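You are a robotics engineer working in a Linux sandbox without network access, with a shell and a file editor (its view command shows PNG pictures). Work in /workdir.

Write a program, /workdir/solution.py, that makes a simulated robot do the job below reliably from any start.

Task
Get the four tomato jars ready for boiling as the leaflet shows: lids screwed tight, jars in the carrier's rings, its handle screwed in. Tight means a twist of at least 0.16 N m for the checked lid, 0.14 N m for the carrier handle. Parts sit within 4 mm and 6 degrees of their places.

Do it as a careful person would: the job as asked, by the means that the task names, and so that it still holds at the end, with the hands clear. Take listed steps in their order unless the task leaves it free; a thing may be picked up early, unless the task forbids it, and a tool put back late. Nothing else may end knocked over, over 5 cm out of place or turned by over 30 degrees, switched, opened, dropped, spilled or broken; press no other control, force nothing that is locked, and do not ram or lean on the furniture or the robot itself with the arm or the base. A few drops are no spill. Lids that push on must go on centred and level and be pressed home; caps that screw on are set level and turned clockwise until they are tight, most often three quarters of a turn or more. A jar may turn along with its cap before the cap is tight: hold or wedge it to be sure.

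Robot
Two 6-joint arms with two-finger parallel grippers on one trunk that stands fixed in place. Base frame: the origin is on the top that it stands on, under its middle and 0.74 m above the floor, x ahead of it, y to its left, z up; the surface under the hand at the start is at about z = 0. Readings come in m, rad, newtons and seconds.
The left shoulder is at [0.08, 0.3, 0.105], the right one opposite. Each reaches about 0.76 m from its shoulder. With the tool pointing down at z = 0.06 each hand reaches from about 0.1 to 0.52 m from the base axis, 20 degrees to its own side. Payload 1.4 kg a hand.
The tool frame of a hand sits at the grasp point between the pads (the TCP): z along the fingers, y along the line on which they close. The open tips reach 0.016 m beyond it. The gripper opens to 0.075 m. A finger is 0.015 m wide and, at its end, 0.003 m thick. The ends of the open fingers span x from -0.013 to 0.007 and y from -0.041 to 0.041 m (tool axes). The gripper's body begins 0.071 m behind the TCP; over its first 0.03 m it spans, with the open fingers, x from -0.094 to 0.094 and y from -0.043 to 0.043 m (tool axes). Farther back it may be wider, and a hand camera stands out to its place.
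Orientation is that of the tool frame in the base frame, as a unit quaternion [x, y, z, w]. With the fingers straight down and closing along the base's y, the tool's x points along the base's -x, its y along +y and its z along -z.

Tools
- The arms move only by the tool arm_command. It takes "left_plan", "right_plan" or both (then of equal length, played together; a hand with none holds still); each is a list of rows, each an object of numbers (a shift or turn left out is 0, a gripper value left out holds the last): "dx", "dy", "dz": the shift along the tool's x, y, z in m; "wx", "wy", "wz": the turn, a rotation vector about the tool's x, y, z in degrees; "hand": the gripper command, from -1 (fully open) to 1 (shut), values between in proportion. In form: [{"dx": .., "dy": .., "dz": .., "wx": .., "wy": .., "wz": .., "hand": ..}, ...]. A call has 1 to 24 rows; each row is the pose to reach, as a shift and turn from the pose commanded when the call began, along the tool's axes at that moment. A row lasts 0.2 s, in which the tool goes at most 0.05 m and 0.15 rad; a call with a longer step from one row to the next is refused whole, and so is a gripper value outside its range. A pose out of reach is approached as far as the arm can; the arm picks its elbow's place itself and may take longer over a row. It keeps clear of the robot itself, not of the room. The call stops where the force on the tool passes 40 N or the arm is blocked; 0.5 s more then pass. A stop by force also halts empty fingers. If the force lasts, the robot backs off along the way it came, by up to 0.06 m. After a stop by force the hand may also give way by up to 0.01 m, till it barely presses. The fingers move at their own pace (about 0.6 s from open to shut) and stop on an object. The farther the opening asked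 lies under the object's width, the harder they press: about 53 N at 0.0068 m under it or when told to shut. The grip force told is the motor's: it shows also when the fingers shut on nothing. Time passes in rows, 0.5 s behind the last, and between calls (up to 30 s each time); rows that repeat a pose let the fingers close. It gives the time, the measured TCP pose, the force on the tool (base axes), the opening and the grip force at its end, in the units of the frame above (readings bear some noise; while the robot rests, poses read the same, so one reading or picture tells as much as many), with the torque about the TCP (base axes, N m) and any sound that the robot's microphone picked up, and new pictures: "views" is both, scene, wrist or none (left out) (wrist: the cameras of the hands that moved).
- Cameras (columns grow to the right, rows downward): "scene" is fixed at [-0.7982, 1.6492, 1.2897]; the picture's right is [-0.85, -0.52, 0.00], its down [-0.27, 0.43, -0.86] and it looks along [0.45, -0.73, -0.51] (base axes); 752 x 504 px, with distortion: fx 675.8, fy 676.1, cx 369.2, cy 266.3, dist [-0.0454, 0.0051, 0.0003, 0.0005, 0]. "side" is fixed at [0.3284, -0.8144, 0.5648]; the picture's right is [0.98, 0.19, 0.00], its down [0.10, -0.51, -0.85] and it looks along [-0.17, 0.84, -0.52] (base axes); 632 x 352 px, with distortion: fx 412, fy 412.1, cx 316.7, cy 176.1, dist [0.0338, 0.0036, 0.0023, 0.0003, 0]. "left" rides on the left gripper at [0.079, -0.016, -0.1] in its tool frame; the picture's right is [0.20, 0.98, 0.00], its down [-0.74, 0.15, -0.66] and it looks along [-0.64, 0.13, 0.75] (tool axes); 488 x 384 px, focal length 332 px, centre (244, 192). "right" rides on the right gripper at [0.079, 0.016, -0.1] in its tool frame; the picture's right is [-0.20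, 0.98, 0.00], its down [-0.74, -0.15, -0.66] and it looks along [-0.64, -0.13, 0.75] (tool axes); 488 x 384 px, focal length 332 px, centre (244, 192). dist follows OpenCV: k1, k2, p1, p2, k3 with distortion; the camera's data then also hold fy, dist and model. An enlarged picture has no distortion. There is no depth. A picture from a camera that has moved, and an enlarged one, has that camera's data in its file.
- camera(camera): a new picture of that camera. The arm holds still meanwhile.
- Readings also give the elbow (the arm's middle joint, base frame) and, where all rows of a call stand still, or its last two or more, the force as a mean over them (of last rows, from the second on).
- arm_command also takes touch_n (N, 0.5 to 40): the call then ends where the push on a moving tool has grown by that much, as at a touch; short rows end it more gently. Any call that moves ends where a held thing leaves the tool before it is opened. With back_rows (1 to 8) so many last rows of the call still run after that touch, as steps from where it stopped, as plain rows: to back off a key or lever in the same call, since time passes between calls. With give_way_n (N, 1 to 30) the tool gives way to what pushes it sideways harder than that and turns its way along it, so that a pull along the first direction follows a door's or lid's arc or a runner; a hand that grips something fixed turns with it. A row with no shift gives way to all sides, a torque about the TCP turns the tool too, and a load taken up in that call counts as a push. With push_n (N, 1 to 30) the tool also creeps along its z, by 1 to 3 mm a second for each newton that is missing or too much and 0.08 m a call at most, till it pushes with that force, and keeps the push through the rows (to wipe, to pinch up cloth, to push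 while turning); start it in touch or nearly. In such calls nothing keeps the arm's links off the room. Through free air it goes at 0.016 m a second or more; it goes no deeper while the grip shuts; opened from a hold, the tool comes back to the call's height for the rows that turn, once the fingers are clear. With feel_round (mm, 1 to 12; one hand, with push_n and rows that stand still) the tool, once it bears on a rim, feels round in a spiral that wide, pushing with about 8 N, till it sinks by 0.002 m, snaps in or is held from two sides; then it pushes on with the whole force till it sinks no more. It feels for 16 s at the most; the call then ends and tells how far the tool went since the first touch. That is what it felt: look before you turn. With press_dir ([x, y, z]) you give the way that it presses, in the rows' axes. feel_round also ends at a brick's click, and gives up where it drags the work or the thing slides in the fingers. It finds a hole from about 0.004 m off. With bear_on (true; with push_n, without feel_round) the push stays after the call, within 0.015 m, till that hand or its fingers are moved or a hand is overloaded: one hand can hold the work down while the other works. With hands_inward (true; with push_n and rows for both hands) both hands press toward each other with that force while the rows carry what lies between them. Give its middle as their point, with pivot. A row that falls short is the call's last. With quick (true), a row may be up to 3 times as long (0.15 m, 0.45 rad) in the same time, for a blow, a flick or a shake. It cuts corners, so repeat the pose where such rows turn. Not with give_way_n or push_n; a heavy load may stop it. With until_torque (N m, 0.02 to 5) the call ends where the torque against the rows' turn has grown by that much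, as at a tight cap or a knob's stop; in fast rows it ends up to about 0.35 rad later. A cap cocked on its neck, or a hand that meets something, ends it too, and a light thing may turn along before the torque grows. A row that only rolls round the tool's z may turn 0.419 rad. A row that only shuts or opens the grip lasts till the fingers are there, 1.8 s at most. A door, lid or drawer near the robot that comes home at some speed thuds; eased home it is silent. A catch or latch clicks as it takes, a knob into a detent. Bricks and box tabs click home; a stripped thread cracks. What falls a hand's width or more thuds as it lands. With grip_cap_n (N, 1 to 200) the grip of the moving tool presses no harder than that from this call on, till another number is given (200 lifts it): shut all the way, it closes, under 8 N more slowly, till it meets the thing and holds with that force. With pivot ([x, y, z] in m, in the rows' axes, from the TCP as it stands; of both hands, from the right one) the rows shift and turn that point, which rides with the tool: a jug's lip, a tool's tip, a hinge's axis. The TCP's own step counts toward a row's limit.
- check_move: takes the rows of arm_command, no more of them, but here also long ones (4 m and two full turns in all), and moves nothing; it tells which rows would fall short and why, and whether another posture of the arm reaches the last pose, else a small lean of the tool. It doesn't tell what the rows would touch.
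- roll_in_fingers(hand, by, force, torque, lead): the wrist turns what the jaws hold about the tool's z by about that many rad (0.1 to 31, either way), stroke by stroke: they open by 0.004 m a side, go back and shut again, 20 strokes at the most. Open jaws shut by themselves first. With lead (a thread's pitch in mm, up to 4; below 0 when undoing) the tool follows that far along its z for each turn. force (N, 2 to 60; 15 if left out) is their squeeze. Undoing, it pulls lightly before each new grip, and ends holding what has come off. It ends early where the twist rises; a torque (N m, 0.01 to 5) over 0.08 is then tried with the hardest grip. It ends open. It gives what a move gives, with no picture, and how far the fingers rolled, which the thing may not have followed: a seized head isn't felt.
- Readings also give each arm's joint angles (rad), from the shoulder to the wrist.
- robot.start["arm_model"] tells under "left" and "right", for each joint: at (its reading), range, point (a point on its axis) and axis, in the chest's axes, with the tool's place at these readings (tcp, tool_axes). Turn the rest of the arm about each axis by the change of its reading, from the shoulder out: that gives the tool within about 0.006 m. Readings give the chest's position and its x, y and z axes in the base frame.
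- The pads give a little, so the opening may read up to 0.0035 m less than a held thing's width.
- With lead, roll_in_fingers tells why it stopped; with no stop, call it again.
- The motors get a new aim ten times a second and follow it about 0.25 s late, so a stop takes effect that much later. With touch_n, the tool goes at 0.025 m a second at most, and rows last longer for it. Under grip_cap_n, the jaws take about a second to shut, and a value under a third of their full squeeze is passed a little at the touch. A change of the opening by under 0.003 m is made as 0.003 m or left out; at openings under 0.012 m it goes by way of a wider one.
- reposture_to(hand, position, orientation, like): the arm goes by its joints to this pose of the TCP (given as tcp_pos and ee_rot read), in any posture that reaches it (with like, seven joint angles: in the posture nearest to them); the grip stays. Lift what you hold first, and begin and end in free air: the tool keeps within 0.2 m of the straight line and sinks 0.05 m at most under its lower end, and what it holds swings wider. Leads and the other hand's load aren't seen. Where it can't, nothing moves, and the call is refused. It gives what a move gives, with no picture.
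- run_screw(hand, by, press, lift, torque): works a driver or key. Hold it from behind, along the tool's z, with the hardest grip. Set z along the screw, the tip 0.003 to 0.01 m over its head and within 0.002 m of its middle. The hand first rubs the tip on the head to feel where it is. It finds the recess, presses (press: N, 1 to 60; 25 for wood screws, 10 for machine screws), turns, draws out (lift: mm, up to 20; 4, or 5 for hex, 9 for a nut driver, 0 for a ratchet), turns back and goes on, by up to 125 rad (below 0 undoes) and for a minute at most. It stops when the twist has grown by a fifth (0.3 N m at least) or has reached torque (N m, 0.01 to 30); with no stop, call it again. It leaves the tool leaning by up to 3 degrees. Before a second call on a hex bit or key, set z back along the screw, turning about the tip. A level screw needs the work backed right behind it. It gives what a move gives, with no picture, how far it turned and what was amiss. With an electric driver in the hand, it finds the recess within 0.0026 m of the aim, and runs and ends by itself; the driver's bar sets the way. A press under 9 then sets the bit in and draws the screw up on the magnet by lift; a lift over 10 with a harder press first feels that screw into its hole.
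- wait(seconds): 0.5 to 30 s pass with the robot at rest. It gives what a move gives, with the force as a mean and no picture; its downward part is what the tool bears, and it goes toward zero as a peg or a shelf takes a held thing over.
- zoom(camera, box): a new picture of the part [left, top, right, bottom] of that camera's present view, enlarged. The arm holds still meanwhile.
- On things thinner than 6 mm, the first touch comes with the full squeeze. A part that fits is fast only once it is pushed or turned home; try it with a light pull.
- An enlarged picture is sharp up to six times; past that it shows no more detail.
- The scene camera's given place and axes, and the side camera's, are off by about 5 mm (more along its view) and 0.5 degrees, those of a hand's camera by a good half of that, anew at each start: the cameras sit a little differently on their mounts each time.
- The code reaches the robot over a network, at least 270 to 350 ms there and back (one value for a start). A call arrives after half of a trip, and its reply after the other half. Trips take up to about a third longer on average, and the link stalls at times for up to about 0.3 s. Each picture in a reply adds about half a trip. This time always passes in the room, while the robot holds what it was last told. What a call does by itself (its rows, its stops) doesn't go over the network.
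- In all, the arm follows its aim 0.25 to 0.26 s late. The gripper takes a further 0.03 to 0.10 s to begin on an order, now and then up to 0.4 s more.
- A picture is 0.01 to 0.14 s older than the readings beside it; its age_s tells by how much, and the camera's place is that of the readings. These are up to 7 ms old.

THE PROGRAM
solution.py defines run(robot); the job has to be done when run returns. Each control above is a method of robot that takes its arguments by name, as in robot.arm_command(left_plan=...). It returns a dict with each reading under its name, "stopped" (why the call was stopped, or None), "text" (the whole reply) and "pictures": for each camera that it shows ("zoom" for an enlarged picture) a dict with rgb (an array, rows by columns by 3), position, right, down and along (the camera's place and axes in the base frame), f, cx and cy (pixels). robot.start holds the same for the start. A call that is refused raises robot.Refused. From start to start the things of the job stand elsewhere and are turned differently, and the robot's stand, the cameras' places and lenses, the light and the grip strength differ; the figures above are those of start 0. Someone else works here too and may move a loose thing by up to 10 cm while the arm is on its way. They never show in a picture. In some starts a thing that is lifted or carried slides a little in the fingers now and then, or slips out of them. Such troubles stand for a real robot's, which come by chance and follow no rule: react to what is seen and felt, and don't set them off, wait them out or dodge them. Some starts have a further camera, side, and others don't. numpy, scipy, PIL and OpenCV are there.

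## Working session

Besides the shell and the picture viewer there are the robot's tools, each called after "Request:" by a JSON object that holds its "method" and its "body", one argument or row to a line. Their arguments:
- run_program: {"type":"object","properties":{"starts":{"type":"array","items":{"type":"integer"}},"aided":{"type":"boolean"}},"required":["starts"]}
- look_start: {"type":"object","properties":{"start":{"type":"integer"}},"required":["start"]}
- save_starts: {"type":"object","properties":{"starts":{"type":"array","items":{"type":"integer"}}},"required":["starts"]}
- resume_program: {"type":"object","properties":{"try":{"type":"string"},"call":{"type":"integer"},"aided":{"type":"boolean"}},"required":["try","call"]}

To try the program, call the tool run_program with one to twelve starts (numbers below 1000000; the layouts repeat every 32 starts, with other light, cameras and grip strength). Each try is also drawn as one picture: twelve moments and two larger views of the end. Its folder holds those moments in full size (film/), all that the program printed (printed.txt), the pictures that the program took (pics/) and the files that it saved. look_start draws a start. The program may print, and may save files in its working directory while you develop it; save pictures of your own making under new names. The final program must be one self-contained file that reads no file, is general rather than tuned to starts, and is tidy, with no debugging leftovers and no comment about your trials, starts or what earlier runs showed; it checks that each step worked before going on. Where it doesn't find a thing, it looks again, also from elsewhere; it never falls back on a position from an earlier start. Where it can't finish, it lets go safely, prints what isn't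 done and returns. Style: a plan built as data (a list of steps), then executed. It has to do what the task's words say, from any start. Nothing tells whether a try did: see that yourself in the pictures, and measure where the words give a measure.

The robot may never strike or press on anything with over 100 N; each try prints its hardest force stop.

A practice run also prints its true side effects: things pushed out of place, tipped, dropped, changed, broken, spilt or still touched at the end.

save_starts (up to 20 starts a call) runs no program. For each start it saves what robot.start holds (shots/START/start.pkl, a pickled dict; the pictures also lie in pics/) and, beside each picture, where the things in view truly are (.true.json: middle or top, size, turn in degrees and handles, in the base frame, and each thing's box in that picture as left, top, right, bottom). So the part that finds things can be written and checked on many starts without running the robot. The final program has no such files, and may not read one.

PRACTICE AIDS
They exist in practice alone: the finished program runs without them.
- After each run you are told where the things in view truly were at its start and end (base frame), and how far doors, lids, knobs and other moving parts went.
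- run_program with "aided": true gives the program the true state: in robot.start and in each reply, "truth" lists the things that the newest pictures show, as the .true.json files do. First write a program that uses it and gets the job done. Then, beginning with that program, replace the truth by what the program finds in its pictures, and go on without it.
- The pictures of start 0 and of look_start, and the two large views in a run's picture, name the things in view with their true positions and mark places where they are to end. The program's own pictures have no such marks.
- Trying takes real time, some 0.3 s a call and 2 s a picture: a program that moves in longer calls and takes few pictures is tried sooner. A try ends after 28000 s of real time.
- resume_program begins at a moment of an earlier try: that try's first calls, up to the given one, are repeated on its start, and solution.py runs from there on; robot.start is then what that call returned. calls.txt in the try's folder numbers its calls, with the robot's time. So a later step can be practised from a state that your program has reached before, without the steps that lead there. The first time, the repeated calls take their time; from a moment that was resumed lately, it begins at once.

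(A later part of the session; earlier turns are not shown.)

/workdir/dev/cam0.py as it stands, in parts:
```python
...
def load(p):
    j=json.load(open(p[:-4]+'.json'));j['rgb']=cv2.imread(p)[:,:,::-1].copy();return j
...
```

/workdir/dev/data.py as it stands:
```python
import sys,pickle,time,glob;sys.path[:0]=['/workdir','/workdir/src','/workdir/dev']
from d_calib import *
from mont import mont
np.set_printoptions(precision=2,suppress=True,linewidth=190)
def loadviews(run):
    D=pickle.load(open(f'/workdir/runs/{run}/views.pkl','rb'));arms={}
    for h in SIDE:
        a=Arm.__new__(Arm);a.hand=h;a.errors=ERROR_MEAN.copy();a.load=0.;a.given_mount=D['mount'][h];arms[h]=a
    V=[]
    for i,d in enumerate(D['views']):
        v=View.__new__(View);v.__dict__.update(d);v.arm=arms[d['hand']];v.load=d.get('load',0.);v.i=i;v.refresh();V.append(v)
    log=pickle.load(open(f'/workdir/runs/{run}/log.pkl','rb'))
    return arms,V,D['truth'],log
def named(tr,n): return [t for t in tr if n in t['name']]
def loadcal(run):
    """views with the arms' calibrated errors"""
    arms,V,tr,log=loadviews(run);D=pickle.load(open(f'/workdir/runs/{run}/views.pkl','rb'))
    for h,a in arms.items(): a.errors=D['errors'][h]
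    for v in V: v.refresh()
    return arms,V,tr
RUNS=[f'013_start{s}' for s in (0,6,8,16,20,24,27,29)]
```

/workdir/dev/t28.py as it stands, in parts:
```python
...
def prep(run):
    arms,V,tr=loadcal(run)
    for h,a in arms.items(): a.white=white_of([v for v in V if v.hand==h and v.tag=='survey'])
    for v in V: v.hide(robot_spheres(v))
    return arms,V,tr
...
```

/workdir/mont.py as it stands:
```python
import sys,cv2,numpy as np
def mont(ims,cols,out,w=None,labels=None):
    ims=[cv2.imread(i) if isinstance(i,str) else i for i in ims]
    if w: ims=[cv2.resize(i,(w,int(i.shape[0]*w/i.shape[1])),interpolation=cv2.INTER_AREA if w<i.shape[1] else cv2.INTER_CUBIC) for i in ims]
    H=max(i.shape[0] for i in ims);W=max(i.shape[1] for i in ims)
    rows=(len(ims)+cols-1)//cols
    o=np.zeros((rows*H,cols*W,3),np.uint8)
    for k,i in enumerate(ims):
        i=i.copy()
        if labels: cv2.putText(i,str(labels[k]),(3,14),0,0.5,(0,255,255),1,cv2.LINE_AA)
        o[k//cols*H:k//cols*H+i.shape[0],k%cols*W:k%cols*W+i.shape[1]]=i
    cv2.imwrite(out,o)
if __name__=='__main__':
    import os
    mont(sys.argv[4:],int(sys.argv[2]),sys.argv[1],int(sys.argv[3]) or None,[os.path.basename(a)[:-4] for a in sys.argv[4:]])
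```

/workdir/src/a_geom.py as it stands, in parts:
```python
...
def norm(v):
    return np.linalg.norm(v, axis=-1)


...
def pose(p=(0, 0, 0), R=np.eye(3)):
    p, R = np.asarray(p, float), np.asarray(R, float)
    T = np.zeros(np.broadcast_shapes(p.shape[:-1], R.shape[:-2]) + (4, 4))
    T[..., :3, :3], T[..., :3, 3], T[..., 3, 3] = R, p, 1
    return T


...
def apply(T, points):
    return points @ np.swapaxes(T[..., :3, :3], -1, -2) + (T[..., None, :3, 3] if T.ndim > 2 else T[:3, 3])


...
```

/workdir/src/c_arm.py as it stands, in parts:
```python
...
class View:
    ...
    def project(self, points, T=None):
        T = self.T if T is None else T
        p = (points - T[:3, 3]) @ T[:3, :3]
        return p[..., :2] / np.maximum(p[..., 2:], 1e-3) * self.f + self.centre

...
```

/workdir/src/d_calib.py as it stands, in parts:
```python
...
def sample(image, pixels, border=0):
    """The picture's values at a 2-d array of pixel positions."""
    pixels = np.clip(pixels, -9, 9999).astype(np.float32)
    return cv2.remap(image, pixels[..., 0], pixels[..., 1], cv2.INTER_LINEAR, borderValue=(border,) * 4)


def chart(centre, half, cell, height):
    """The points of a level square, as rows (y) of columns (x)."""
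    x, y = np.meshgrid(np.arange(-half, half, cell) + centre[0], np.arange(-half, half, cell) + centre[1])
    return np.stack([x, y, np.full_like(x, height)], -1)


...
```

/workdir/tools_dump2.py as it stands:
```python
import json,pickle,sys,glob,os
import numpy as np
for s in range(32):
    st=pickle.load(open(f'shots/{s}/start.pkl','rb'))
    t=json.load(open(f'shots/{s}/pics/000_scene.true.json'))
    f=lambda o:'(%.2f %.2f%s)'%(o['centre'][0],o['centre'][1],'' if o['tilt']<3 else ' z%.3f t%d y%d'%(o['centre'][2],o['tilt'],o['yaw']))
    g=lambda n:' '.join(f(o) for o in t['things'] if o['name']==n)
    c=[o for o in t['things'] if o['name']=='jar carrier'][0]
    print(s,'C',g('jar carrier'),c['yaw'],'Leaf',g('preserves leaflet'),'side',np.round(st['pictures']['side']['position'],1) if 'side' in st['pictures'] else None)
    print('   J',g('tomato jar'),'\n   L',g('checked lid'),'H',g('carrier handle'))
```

View /workdir/start0/pics/000_scene.png

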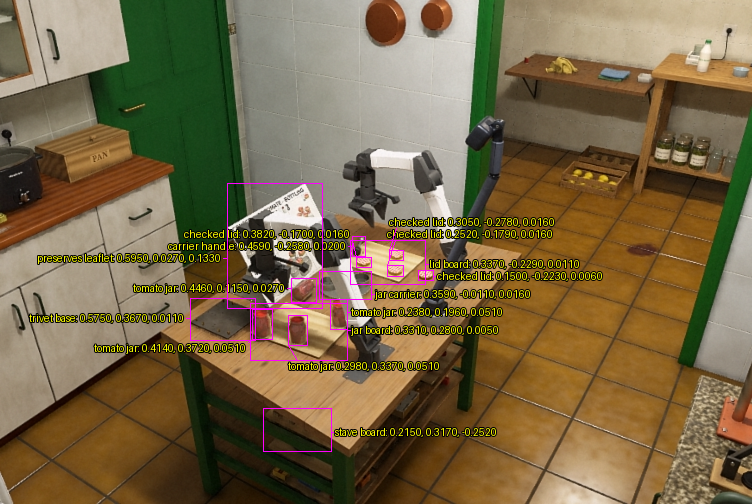

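```bash
cd /workdir && python3 - <<'E'
import json,glob,collections
import numpy as np
D=collections.defaultdict(list)
for s in range(32):
    seen={}
    for f in glob.glob(f'shots/{s}/pics/*.true.json'):
        for o in json.load(open(f))['things']:
            seen[(o['name'],tuple(o['centre']))]=o
    for o in seen.values():
        c=o['centre']
        if -0.1<c[2]<.3 and -.3<c[0]<.8 and abs(c[1])<.9: D[o['name']].append((s,o))
for n,l in D.items():
    c=np.array([o['centre'] for _,o in l]);print(n,len(l),c.min(0),c.max(0),l[0][1].get('size'))
print([ (s,o['centre'],o['yaw']) for s,o in D['trivet base']])
print(D['carrier handle'][0]);print(D['jar carrier'][0])
E
python3 tools_dump2.py | tail -27
```

```text
jar carrier 32 [ 0.237 -0.145  0.016] [0.383 0.146 0.016] [0.184, 0.184, 0.031]
tomato jar 128 [ 0.12  -0.092  0.027] [0.446 0.547 0.051] [0.056, 0.056, 0.082]
checked lid 128 [ 0.025 -0.465  0.006] [ 0.472 -0.014  0.017] [0.054, 0.054, 0.012]
carrier handle 32 [ 0.199 -0.402  0.014] [ 0.473 -0.01   0.024] [0.032, 0.032, 0.138]
jar board 32 [0.26  0.129 0.005] [0.344 0.403 0.005] [0.2, 0.26, 0.01]
lid board 32 [ 0.285 -0.373  0.011] [ 0.348 -0.116  0.011] [0.2, 0.26, 0.022]
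trivet base 32 [0.525 0.217 0.011] [0.575 0.467 0.011] [0.165, 0.165, 0.022]
preserves leaflet 31 [ 0.545 -0.123  0.133] [0.601 0.152 0.133] [0.42, 0.193, 0.265]
[(0, [0.575, 0.367, 0.011], -90.0), (1, [0.575, 0.467, 0.011], -90.0), (2, [0.575, 0.367, 0.011], -90.0), (3, [0.575, 0.467, 0.011], -90.0), (4, [0.575, 0.467, 0.011], -90.0), (5, [0.575, 0.467, 0.011], -90.0), (6, [0.575, 0.367, 0.011], -90.0), (7, [0.525, 0.217, 0.011], -90.0), (8, [0.575, 0.467, 0.011], -90.0), (9, [0.525, 0.417, 0.011], -90.0), (10, [0.575, 0.367, 0.011], -90.0), (11, [0.575, 0.417, 0.011], -90.0), (12, [0.575, 0.467, 0.011], -90.0), (13, [0.575, 0.417, 0.011], -90.0), (14, [0.575, 0.367, 0.011], -90.0), (15, [0.575, 0.417, 0.011], -90.0), (16, [0.575, 0.467, 0.011], -90.0), (17, [0.575, 0.267, 0.011], -90.0), (18, [0.575, 0.467, 0.011], -90.0), (19, [0.575, 0.267, 0.011], -90.0), (20, [0.575, 0.267, 0.011], -90.0), (21, [0.575, 0.367, 0.011], -90.0), (22, [0.575, 0.367, 0.011], -90.0), (23, [0.575, 0.317, 0.011], -90.0), (24, [0.575, 0.467, 0.011], -90.0), (25, [0.575, 0.467, 0.011], -90.0), (26, [0.525, 0.417, 0.011], -90.0), (27, [0.575, 0.467, 0.011], -90.0), (28, [0.575, 0.467, 0.011], -90.0), (29, [0.575, 0.467, 0.011], -90.0), (30, [0.575, 0.367, 0.011], -90.0), (31, [0.575, 0.367, 0.011], -90.0)]
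(0, {'name': 'carrier handle', 'centre': [0.459, -0.258, 0.02], 'size': [0.032, 0.032, 0.138], 'yaw': -143.0, 'tilt': 83, 'foot_top_z': [-0.01, 0.05]})
(0, {'name': 'jar carrier', 'centre': [0.359, -0.011, 0.016], 'size': [0.184, 0.184, 0.031], 'yaw': 177.0, 'tilt': 0, 'foot_top_z': [0.0, 0.031]})
23 C (0.33 -0.01) -97.0 Leaf (0.59 -0.01) side [-0.6 -0.9  0.5]
   J (0.31 0.28) (0.31 0.15) (0.43 0.31) (0.42 0.15) 
   L (0.45 -0.33) (0.28 -0.31) (0.24 -0.19) (0.35 -0.38 z0.014 t19 y89) H (0.45 -0.20 z0.019 t93 y75)
24 C (0.24 0.15) -86.0 Leaf  side [-0.4 -0.9  0.7]
   J (0.23 0.46) (0.23 0.38) (0.36 0.47) (0.41 0.32) 
   L (0.29 -0.05) (0.15 -0.10) (0.39 -0.05) (0.34 -0.23) H (0.47 -0.21 z0.015 t89 y-31)
25 C (0.28 0.12) 55.0 Leaf (0.59 0.13) side [-0.6 -0.9  0.4]
   J (0.30 0.42) (0.26 0.32) (0.41 0.46) (0.40 0.33) 
   L (0.23 -0.06) (0.15 -0.18) (0.45 -0.09) (0.37 -0.09) H (0.45 -0.21 z0.019 t93 y-42)
26 C (0.26 0.07) -83.0 Leaf (0.55 0.08) side [-0.3  1.2  0.5]
   J (0.25 0.40) (0.25 0.29) (0.39 0.42) (0.36 0.28) 
   L (0.20 -0.09) (0.16 -0.24 z0.013 t17 y91) (0.34 -0.12) (0.33 -0.27 z0.015 t21 y18) H (0.42 -0.21 z0.020 t83 y-61)
27 C (0.24 0.12) 176.0 Leaf (0.59 0.15) side [-0.7 -0.8  0.4]
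   J (0.26 0.54 z0.027 t90 y-177) (0.21 0.35) (0.42 0.42) (0.39 0.31) 
   L (0.22 -0.06) (0.06 -0.11) (0.35 -0.12) (0.37 -0.21) H (0.43 -0.02 z0.019 t93 y58)
28 C (0.30 0.14) 167.0 Leaf (0.60 0.15) side [-0.5  1.1  0.5]
   J (0.30 0.47) (0.24 0.33) (0.40 0.45) (0.39 0.34) 
   L (0.20 -0.02 z0.012 t13 y-3) (0.16 -0.16) (0.43 -0.23 z0.014 t18 y-77) (0.34 -0.01 z0.013 t17 y99) H (0.34 -0.14 z0.024 t88 y101)
29 C (0.24 0.10) -87.0 Leaf (0.59 0.10) side [-0.4 -0.9  0.7]
   J (0.14 0.34 z0.028 t90 y89) (0.34 0.38) (0.44 0.55 z0.027 t90 y-3) (0.36 0.21 z0.028 t90 y178) 
   L (0.25 -0.07) (0.22 -0.21 z0.015 t20 y-97) (0.43 -0.13 z0.017 t3 y-121) (0.30 -0.18) H (0.43 -0.22 z0.019 t93 y-35)
30 C (0.34 0.03) -90.0 Leaf (0.59 0.03) side [ 0.  -0.8  0.3]
   J (0.22 0.32) (0.20 0.19) (0.36 0.43 z0.028 t90 y-3) (0.38 0.26) 
   L (0.26 -0.12 z0.014 t18 y170) (0.21 -0.23 z0.014 t18 y-37) (0.35 -0.18) (0.41 -0.28) H (0.42 -0.14 z0.020 t83 y-169)
31 C (0.38 0.02) 93.0 Leaf (0.59 0.03) side [-0.6 -0.8  0.6]
   J (0.30 0.33) (0.28 0.11 z0.027 t90 y158) (0.43 0.35) (0.39 0.19) 
   L (0.23 -0.13) (0.23 -0.28) (0.44 -0.13 z0.015 t20 y-56) (0.39 -0.29) H (0.34 -0.18 z0.024 t88 y92)
```

```bash
cd /workdir && ls runs; cat dev/vv.py; ls runs/010_start15; cat runs/010_start15/printed.txt | tail; ls v
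```

```text
003_start8
004_start22
004_start24
005_start25
006_start25
007_start2
007_start29
007_start3
007_start7
008_start15
008_start22
009_start15
010_start15
011_start15
012_start15
013_start0
013_start16
013_start20
013_start24
013_start27
013_start29
013_start6
013_start8
import sys,pickle,cv2;sys.path[:0]=['..','../src']
from mont import mont
D=pickle.load(open(f'../runs/{sys.argv[1]}/views.pkl','rb'))
V=[(i,v) for i,v in enumerate(D['views']) if eval(sys.argv[2])]
mont([v['rgb'][:,:,::-1] for i,v in V],int(sys.argv[3]),sys.argv[5] if len(sys.argv)>5 else '../v/a.png',int(sys.argv[4]),[i for i,v in V])
calls.txt
film
film.png
log.pkl
notes.txt
pics
printed.txt
solution.py
views.pkl
MARK over call 20 t 257.9
MARK over call 106 t 390.2
MARK lids call 188 t 518.5
a.png
b.png
```

```bash
cd /workdir/dev && cat > t32.py <<'E'
from t28 import *
ims=[]
for run in RUNS:
    arms,V,tr=loadcal(run);h=named(tr,'carrier handle')[0]
    for v in V:
        if v.tag=='carrier handle':
            c=v.project(np.array(h['centre']));k=2.0*.24/norm(v.T[:3,3]-h['centre'])**1*0+1.5
            M=np.array([[k,0,180-k*c[0]],[0,k,180-k*c[1]]]);ims.append(cv2.warpAffine(np.ascontiguousarray(v.rgb[...,::-1]),M,(360,360),flags=cv2.INTER_CUBIC))
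mont(ims[:12],4,'../v/a.png')
arms,V,tr=loadcal(RUNS[0])
mont([v.rgb[...,::-1] for v in V if v.tag=='calib'][:6],3,'../v/b.png')
E
python3 t32.py
```

```text
(no output)
```

View /workdir/v/a.png

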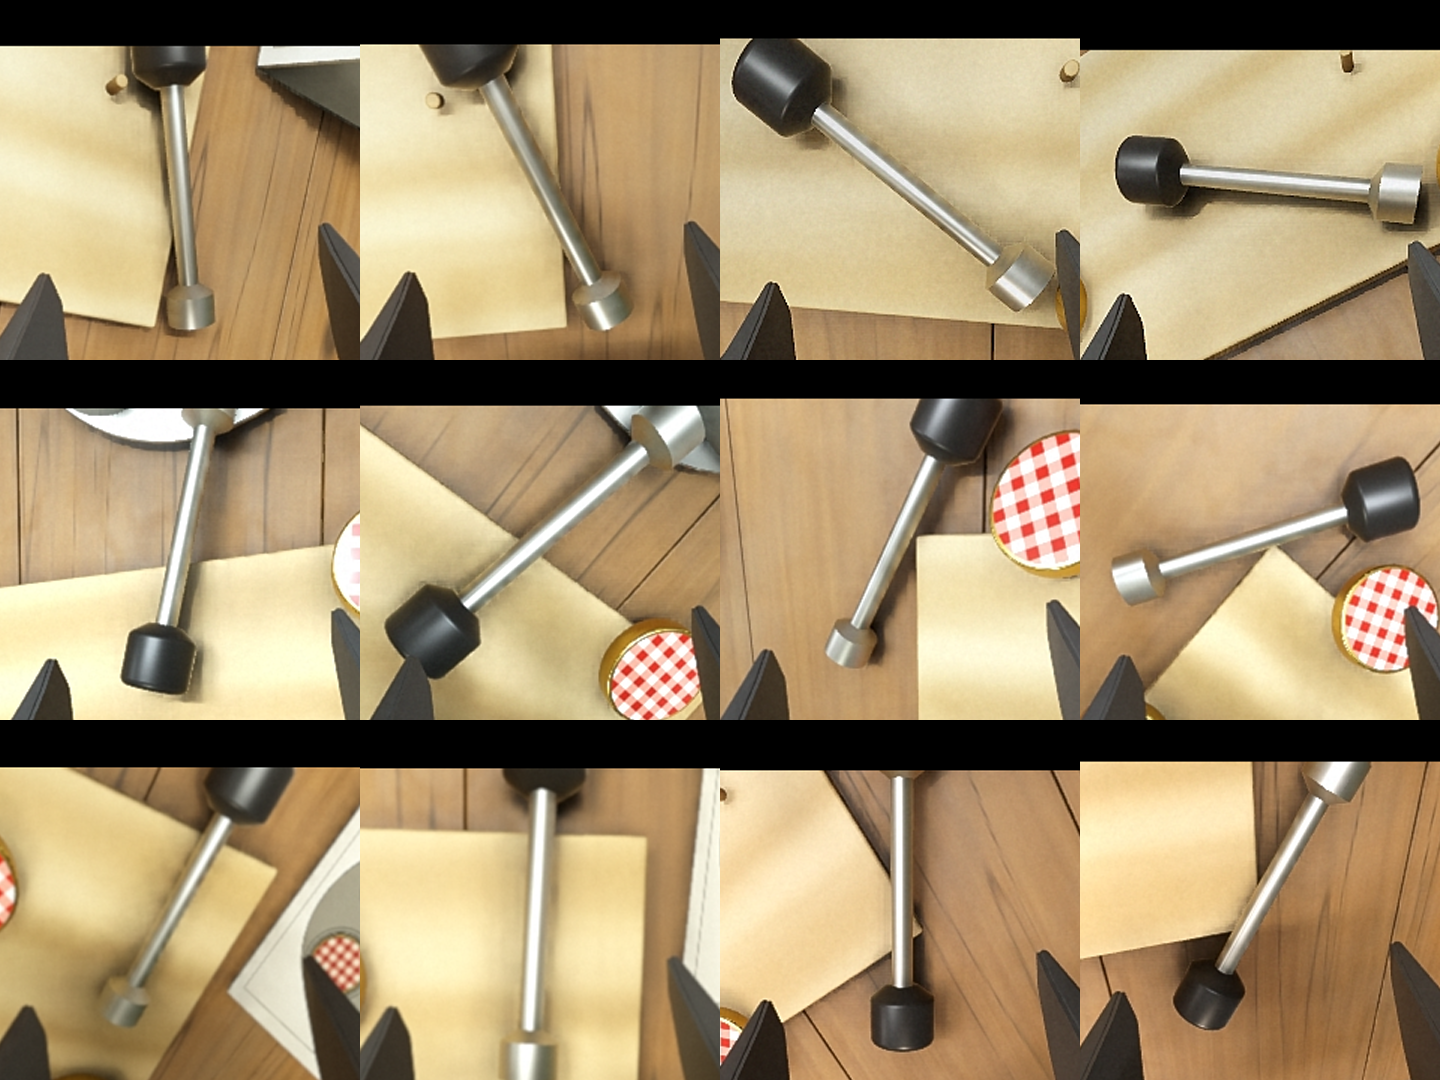

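View /workdir/v/b.png

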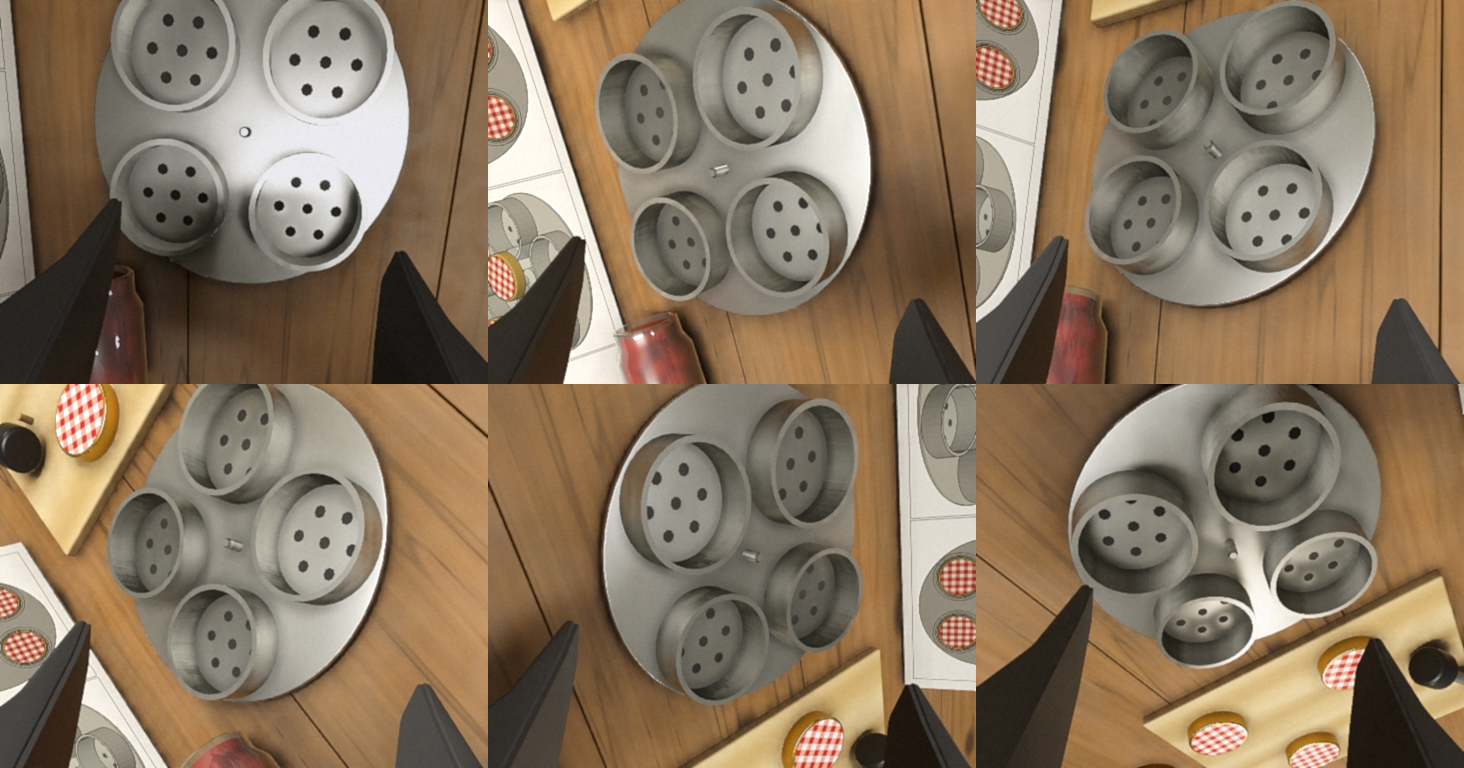

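```bash
cd /workdir && cut -c1-210 runs/012_start15/notes.txt | head -40; cat dev/e3.py | tail -12 | cut -c1-260; cut -c1-200 runs/011_start15/notes.txt | head -34
```

```text
== push 30 off 0 tq 0.06
   rel 10.0 jar [0.332, 0.037, 0.05] 154.0 0 car [0.285, 0.069, 0.016] 99.0 0
 stroke t 539.7 p [332.2  37.8  93.1]  off [  0.2   0.8  -5.9   2.6  -1.6 -24.3] F [-2.  -4.2 12.1] M [ 0.12 -0.06 -0.07] w 52.4 g 52 stopped in row 14 (right hand): the torque grew by the amount asked; the com
   rel -13.0 jar [0.332, 0.037, 0.05] 155.0 0 car [0.285, 0.069, 0.016] 99.0 0
== push 30 off 0 tq 0.1
   rel 14.0 jar [0.332, 0.037, 0.05] 156.0 0 car [0.285, 0.069, 0.016] 99.0 0
 stroke t 557.8 p [333.1  37.   93.8]  off [  1.1  -0.   -5.2   2.2  -1.4 -31.9] F [-2.8 -3.  12.2] M [-0.01 -0.17 -0.01] w 52.0 g 51 stopped in row 17 (right hand): the torque grew by the amount asked; the com
   rel -14.0 jar [0.332, 0.037, 0.05] 155.0 0 car [0.285, 0.069, 0.016] 99.0 0
== push 30 off 0 tq 0.14
   rel 13.0 jar [0.332, 0.037, 0.05] 156.0 0 car [0.285, 0.069, 0.016] 99.0 0
 stroke t 577.2 p [332.5  36.3  94.1]  off [  0.5  -0.7  -4.9   2.2  -1.9 -35.6] F [-3.7 -1.3 11.4] M [ 0.04 -0.15 -0.06] w 52.2 g 52 stopped in row 20 (right hand): the torque grew by the amount asked; the com
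   rel -19.0 jar [0.332, 0.037, 0.05] 155.0 0 car [0.285, 0.069, 0.016] 99.0 0
== push 30 off 0 tq 0.18
   rel 6.0 jar [0.332, 0.038, 0.05] 157.0 0 car [0.285, 0.069, 0.016] 99.0 0
 stroke t 598.6 p [333.   36.5  92.3]  off [  1.   -0.5  -6.7   3.   -1.7 -32. ] F [-5.4 -3.1 11.1] M [-0.04 -0.17 -0.04] w 52.4 g 52 stopped in row 18 (right hand): the torque grew by the amount asked; the com
   rel -22.0 jar [0.332, 0.038, 0.05] 156.0 0 car [0.285, 0.069, 0.016] 99.0 0
== push 30 off 0 tq 0.22
   rel -22.0 jar [0.333, 0.037, 0.05] 177.0 0 car [0.285, 0.069, 0.016] 99.0 0
 stroke t 613.3 p [331.9  37.8  93.5]  off [-0.1  0.8 -5.5  2.7 -0.5 -4.5] F [-0.1 -1.4 13.6] M [ 0.02 -0.17 -0.01] w 52.2 g 50 stopped in row 4 (right hand): the torque grew by the amount asked; the commanded 
   rel -24.0 jar [0.333, 0.038, 0.05] 176.0 0 car [0.285, 0.07, 0.016] 99.0 0
== push 30 off 0.006 tq 0.22
   rel -23.0 jar [0.333, 0.038, 0.05] -158.0 0 car [0.285, 0.07, 0.016] 99.0 0
 side t 629.0 p [329.4  36.4  87.8]  off [ -2.6  -0.6 -11.2   1.3  -0.8  -2.1] F [-1.2 -5.8 30.4] M [ 0.36 -0.1  -0.09] w 52.2 g 52 
   rel -24.0 jar [0.333, 0.038, 0.05] -157.0 0 car [0.285, 0.07, 0.016] 99.0 0
 stroke t 631.1 p [331.1  37.   95.9]  off [-0.9  0.  -3.1  2.1 -2.3 -4.1] F [-0.2 -0.7 12.7] M [ 0.15 -0.01 -0.05] w 52.2 g 52 stopped in row 4 (right hand): the torque grew by the amount asked; the commanded 
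   rel -24.0 jar [0.332, 0.038, 0.05] -159.0 0 car [0.285, 0.07, 0.016] 99.0 0
== push 30 off 0.012 tq 0.22
   rel -24.0 jar [0.333, 0.038, 0.05] -132.0 0 car [0.285, 0.07, 0.016] 99.0 0
 side t 646.8 p [328.   36.1  88.7]  off [ -4.   -0.9 -10.3   0.7  -2.   -2.2] F [-1.6 -8.5 27.4] M [ 0.36  0.06 -0.14] w 52.0 g 51 
   rel -24.0 jar [0.332, 0.038, 0.05] -132.0 1 car [0.285, 0.07, 0.016] 99.0 0
 stroke t 649.3 p [329.   36.8  96.6]  off [-3.  -0.2 -2.4  1.6 -3.1 -5.9] F [-3.7 -5.3 10.6] M [0.16 0.02 0.03] w 52.0 g 52 stopped in row 4 (right hand): the torque grew by the amount asked; the commanded pos
   rel -24.0 jar [0.331, 0.038, 0.05] -135.0 0 car [0.285, 0.07, 0.016] 99.0 0
== push 30 off 0.012 tq 0.3
   rel -25.0 jar [0.333, 0.038, 0.05] -109.0 0 car [0.285, 0.07, 0.016] 99.0 0
 side t 663.8 p [328.6  36.9  85.8]  off [ -3.4  -0.1 -13.2   0.7  -1.7  -2.1] F [ 1.8 -5.4 31.7] M [ 0.28  0.15 -0.12] w 52.4 g 52 
   rel -24.0 jar [0.333, 0.038, 0.05] -109.0 0 car [0.285, 0.07, 0.016] 99.0 0
 stroke t 673.1 p [328.7  37.6  82.5]  off [ -3.3   0.6 -16.5   0.9  -3.3 -44.7] F [-4.3 -6.4 30.8] M [ 0.1  -0.3   0.22] w 52.2 g 52 
   rel -30.0 jar [0.332, 0.038, 0.05] -143.0 0 car [0.285, 0.07, 0.016] 99.0 0
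== push 30 off -0.012 tq 0.4
   rel -30.0 jar [0.334, 0.038, 0.05] -120.0 0 car [0.286, 0.07, 0.016] 99.0 0
    mid=(about(R,-.35)@P)[:3,0]*[1,1,0];mid=unit(mid)
    for name,push,lean in (('p25',25,0),('p30',30,0),('p15 l5',15,5),('p15 l8',15,8),('p15 l11',15,11),('p15 l14',15,14)):
        a.glide(P);a.settle(P);a.set_grip(0);note(name);tr();S=a.T
        a.send(np.array([a.aim]*8),push_n=push,press_dir=list(-S[2,:3]));L.tell(a,' pressed',P)
        K=np.eye(4)
        if lean:
            Ks=spin(B,mid,rad(lean)*np.arange(1,7)/6);S=a.T;a.play(Ks@S,push_n=push,press_dir=list(-S[2,:3]));L.tell(a,' leant',Ks[-1]@S);tr();K=Ks[-1]
        S=a.T;a.play(K@about(R,-.06*np.arange(1,13))@inv(K)@S,until_torque=.3,push_n=push,press_dir=list(-S[2,:3]));L.tell(a,' stroke',P);note('   ',extra(a));tr()
        if lean:
            S=a.T;a.play(spin(B,mid,-rad(lean)*np.arange(1,7)/6)@S);L.tell(a,' upright',P)
        a.glide(pose([*(R-a.T[:3,3])])@a.T);a.set_grip(.064);tr()
    a.glide(pose(.03*Z)@a.T);L.go(a,PARK)
slack 0.38140488908655357
p25
   rel -17.0 jar [0.33, 0.036, 0.05] 154.0 0 lid [0.33, 0.036, 0.087] car [0.285, 0.069, 0.016] 99.0 0
 pressed t 534.9 p [328.8  35.1  95.8]  off [-3.2 -1.9 -3.2  0.6 -0.3  0.2] F [-0.7 -3.5 24.7] M [-0.01  0.08  0.09] w 52.4 g 52 
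 stroke t 539.7 p [329.8  36.9  91.3]  off [ -2.2  -0.1  -7.7   0.5  -1.2 -39.3] F [-4.6 -4.6 25.3] M [ 0.16 -0.08  0.23] w 52.4 g 52 
    
   rel -24.0 jar [0.331, 0.037, 0.05] 122.0 0 lid [0.331, 0.037, 0.087] car [0.285, 0.069, 0.016] 99.0 0
   rel -24.0 jar [0.331, 0.037, 0.05] 122.0 0 lid [0.331, 0.037, 0.087] car [0.285, 0.069, 0.016] 99.0 0
p30
   rel -24.0 jar [0.332, 0.037, 0.05] 122.0 0 lid [0.332, 0.037, 0.087] car [0.285, 0.069, 0.016] 99.0 0
 pressed t 553.9 p [329.3  35.2  89.5]  off [-2.7 -1.8 -9.5  0.7 -0.6  0.4] F [-1.3 -2.6 25.2] M [0.06 0.1  0.05] w 52.2 g 52 
 stroke t 558.7 p [329.1  36.   86.4]  off [ -2.9  -1.  -12.6   0.5  -1.3 -38.4] F [-1.4 -2.4 31.5] M [ 0.19 -0.06  0.34] w 52.2 g 52 
    
   rel -30.0 jar [0.331, 0.038, 0.05] 90.0 0 lid [0.331, 0.038, 0.087] car [0.285, 0.069, 0.016] 99.0 0
   rel -30.0 jar [0.331, 0.037, 0.05] 90.0 0 lid [0.331, 0.037, 0.087] car [0.285, 0.069, 0.016] 99.0 0
p15 l5
   rel -30.0 jar [0.331, 0.037, 0.05] 90.0 0 lid [0.331, 0.037, 0.087] car [0.285, 0.069, 0.016] 99.0 0
 pressed t 572.5 p [330.8  37.6  98.6]  off [-1.2  0.6 -0.4  1.  -0.3  0.2] F [ 0.9  0.3 16.6] M [0.   0.11 0.06] w 52.2 g 50 
 leant t 574.6 p [325.1  41.4  99.7]  off [ 0.7 -0.7  1.6  0.1  0.1 -0.3] F [-0.4 -2.1 17. ] M [0.2  0.29 0.02] w 52.0 g 50 
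   rel -30.0 jar [0.329, 0.038, 0.052] 89.0 5 lid [0.327, 0.04, 0.089] car [0.285, 0.069, 0.016] 99.0 0
 stroke t 579.6 p [326.7  43.1  99.6]  off [ -5.3   6.1   0.6   0.2  -6.3 -39.6] F [-2.8 -5.8 13.5] M [0.24 0.11 0.19] w 52.0 g 50 
    
   rel -30.0 jar [0.329, 0.039, 0.052] 50.0 5 lid [0.328, 0.042, 0.089] car [0.285, 0.069, 0.016] 99.0 0
 upright t 582.2 p [332.4  37.2  98.5]  off [  0.4   0.2  -0.5   1.   -1.4 -41. ] F [-1.6 -0.2 13.8] M [ 0.06 -0.11 -0.03] w 52.0 g 49 
   rel -30.0 jar [0.331, 0.038, 0.05] 49.0 0 lid [0.331, 0.038, 0.087] car [0.285, 0.069, 0.016] 99.0 0
p15 l8
   rel -30.0 jar [0.331, 0.037, 0.05] 49.0 0 lid [0.331, 0.037, 0.087] car [0.285, 0.069, 0.016] 99.0 0
 pressed t 595.6 p [330.3  36.7  95.4]  off [-1.7 -0.3 -3.6  0.5 -0.3  0.4] F [ 1.3  1.7 14.5] M [-0.05  0.28  0.03] w 52.4 g 52 
 leant t 597.8 p [321.5  42.4  96.8]  off [ 0.9 -1.3  2.4 -0.1 -0.2 -0.4] F [-3.1 -5.4 15.9] M [0.19 0.29 0.02] w 52.4 g 52 
   rel -30.0 jar [0.328, 0.039, 0.053] 49.0 8 lid [0.324, 0.042, 0.089] car [0.285, 0.069, 0.016] 99.0 0
 stroke t 602.0 p [322.9  43.9  96.5]  off [ -9.1   6.9  -2.5  -1.7  -9.3 -39.8] F [ 0.  -0.2 18.5] M [0.14 0.24 0.14] w 52.4 g 52 
    
   rel -30.0 jar [0.328, 0.038, 0.053] 9.0 8 lid [0.325, 0.043, 0.089] car [0.285, 0.069, 0.016] 99.0 0
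 upright t 604.6 p [333.6  38.4  95.6]  off [  1.6   1.4  -3.4   1.   -1.7 -41.5] F [-0.8  0.4 15.2] M [ 0.08 -0.27 -0.08] w 52.4 g 52 
```

```bash
cd /workdir/dev && cat > t33.py <<'E'
from t28 import *
from f_find import *
ims=[]
for run in RUNS:
    arms,V,tr=prep(run);b=named(tr,'lid board')[0];B=pose([*b['centre'][:2],0],rot(2,rad(b['yaw'])))
    pts=apply(B,chart((0,0),.15,.0008,.012));acc=0;w=0
    for v in V:
        px=v.project(pts);way=v.T[:3,3]-pts;k=(sample(v.free,px)>250)*(way[...,2]/norm(way))**12/norm(way)**2
        acc=acc+k[...,None]*sample(v.rgb,px);w=w+k
    ims.append((acc/(w[...,None]+1e-6)).astype(np.uint8)[::-1,:,::-1]);print(run,b['yaw'],named(tr,'jar board')[0]['yaw'])
mont(ims,4,'../v/a.png')
E
python3 t33.py
```

```text
013_start0 -90.0 -86.0
013_start6 -94.0 -89.0
013_start8 -86.0 -97.0
013_start16 -90.0 -90.0
013_start20 -89.0 -90.0
013_start24 -88.0 -96.0
013_start27 -90.0 -90.0
013_start29 -90.0 -90.0
```

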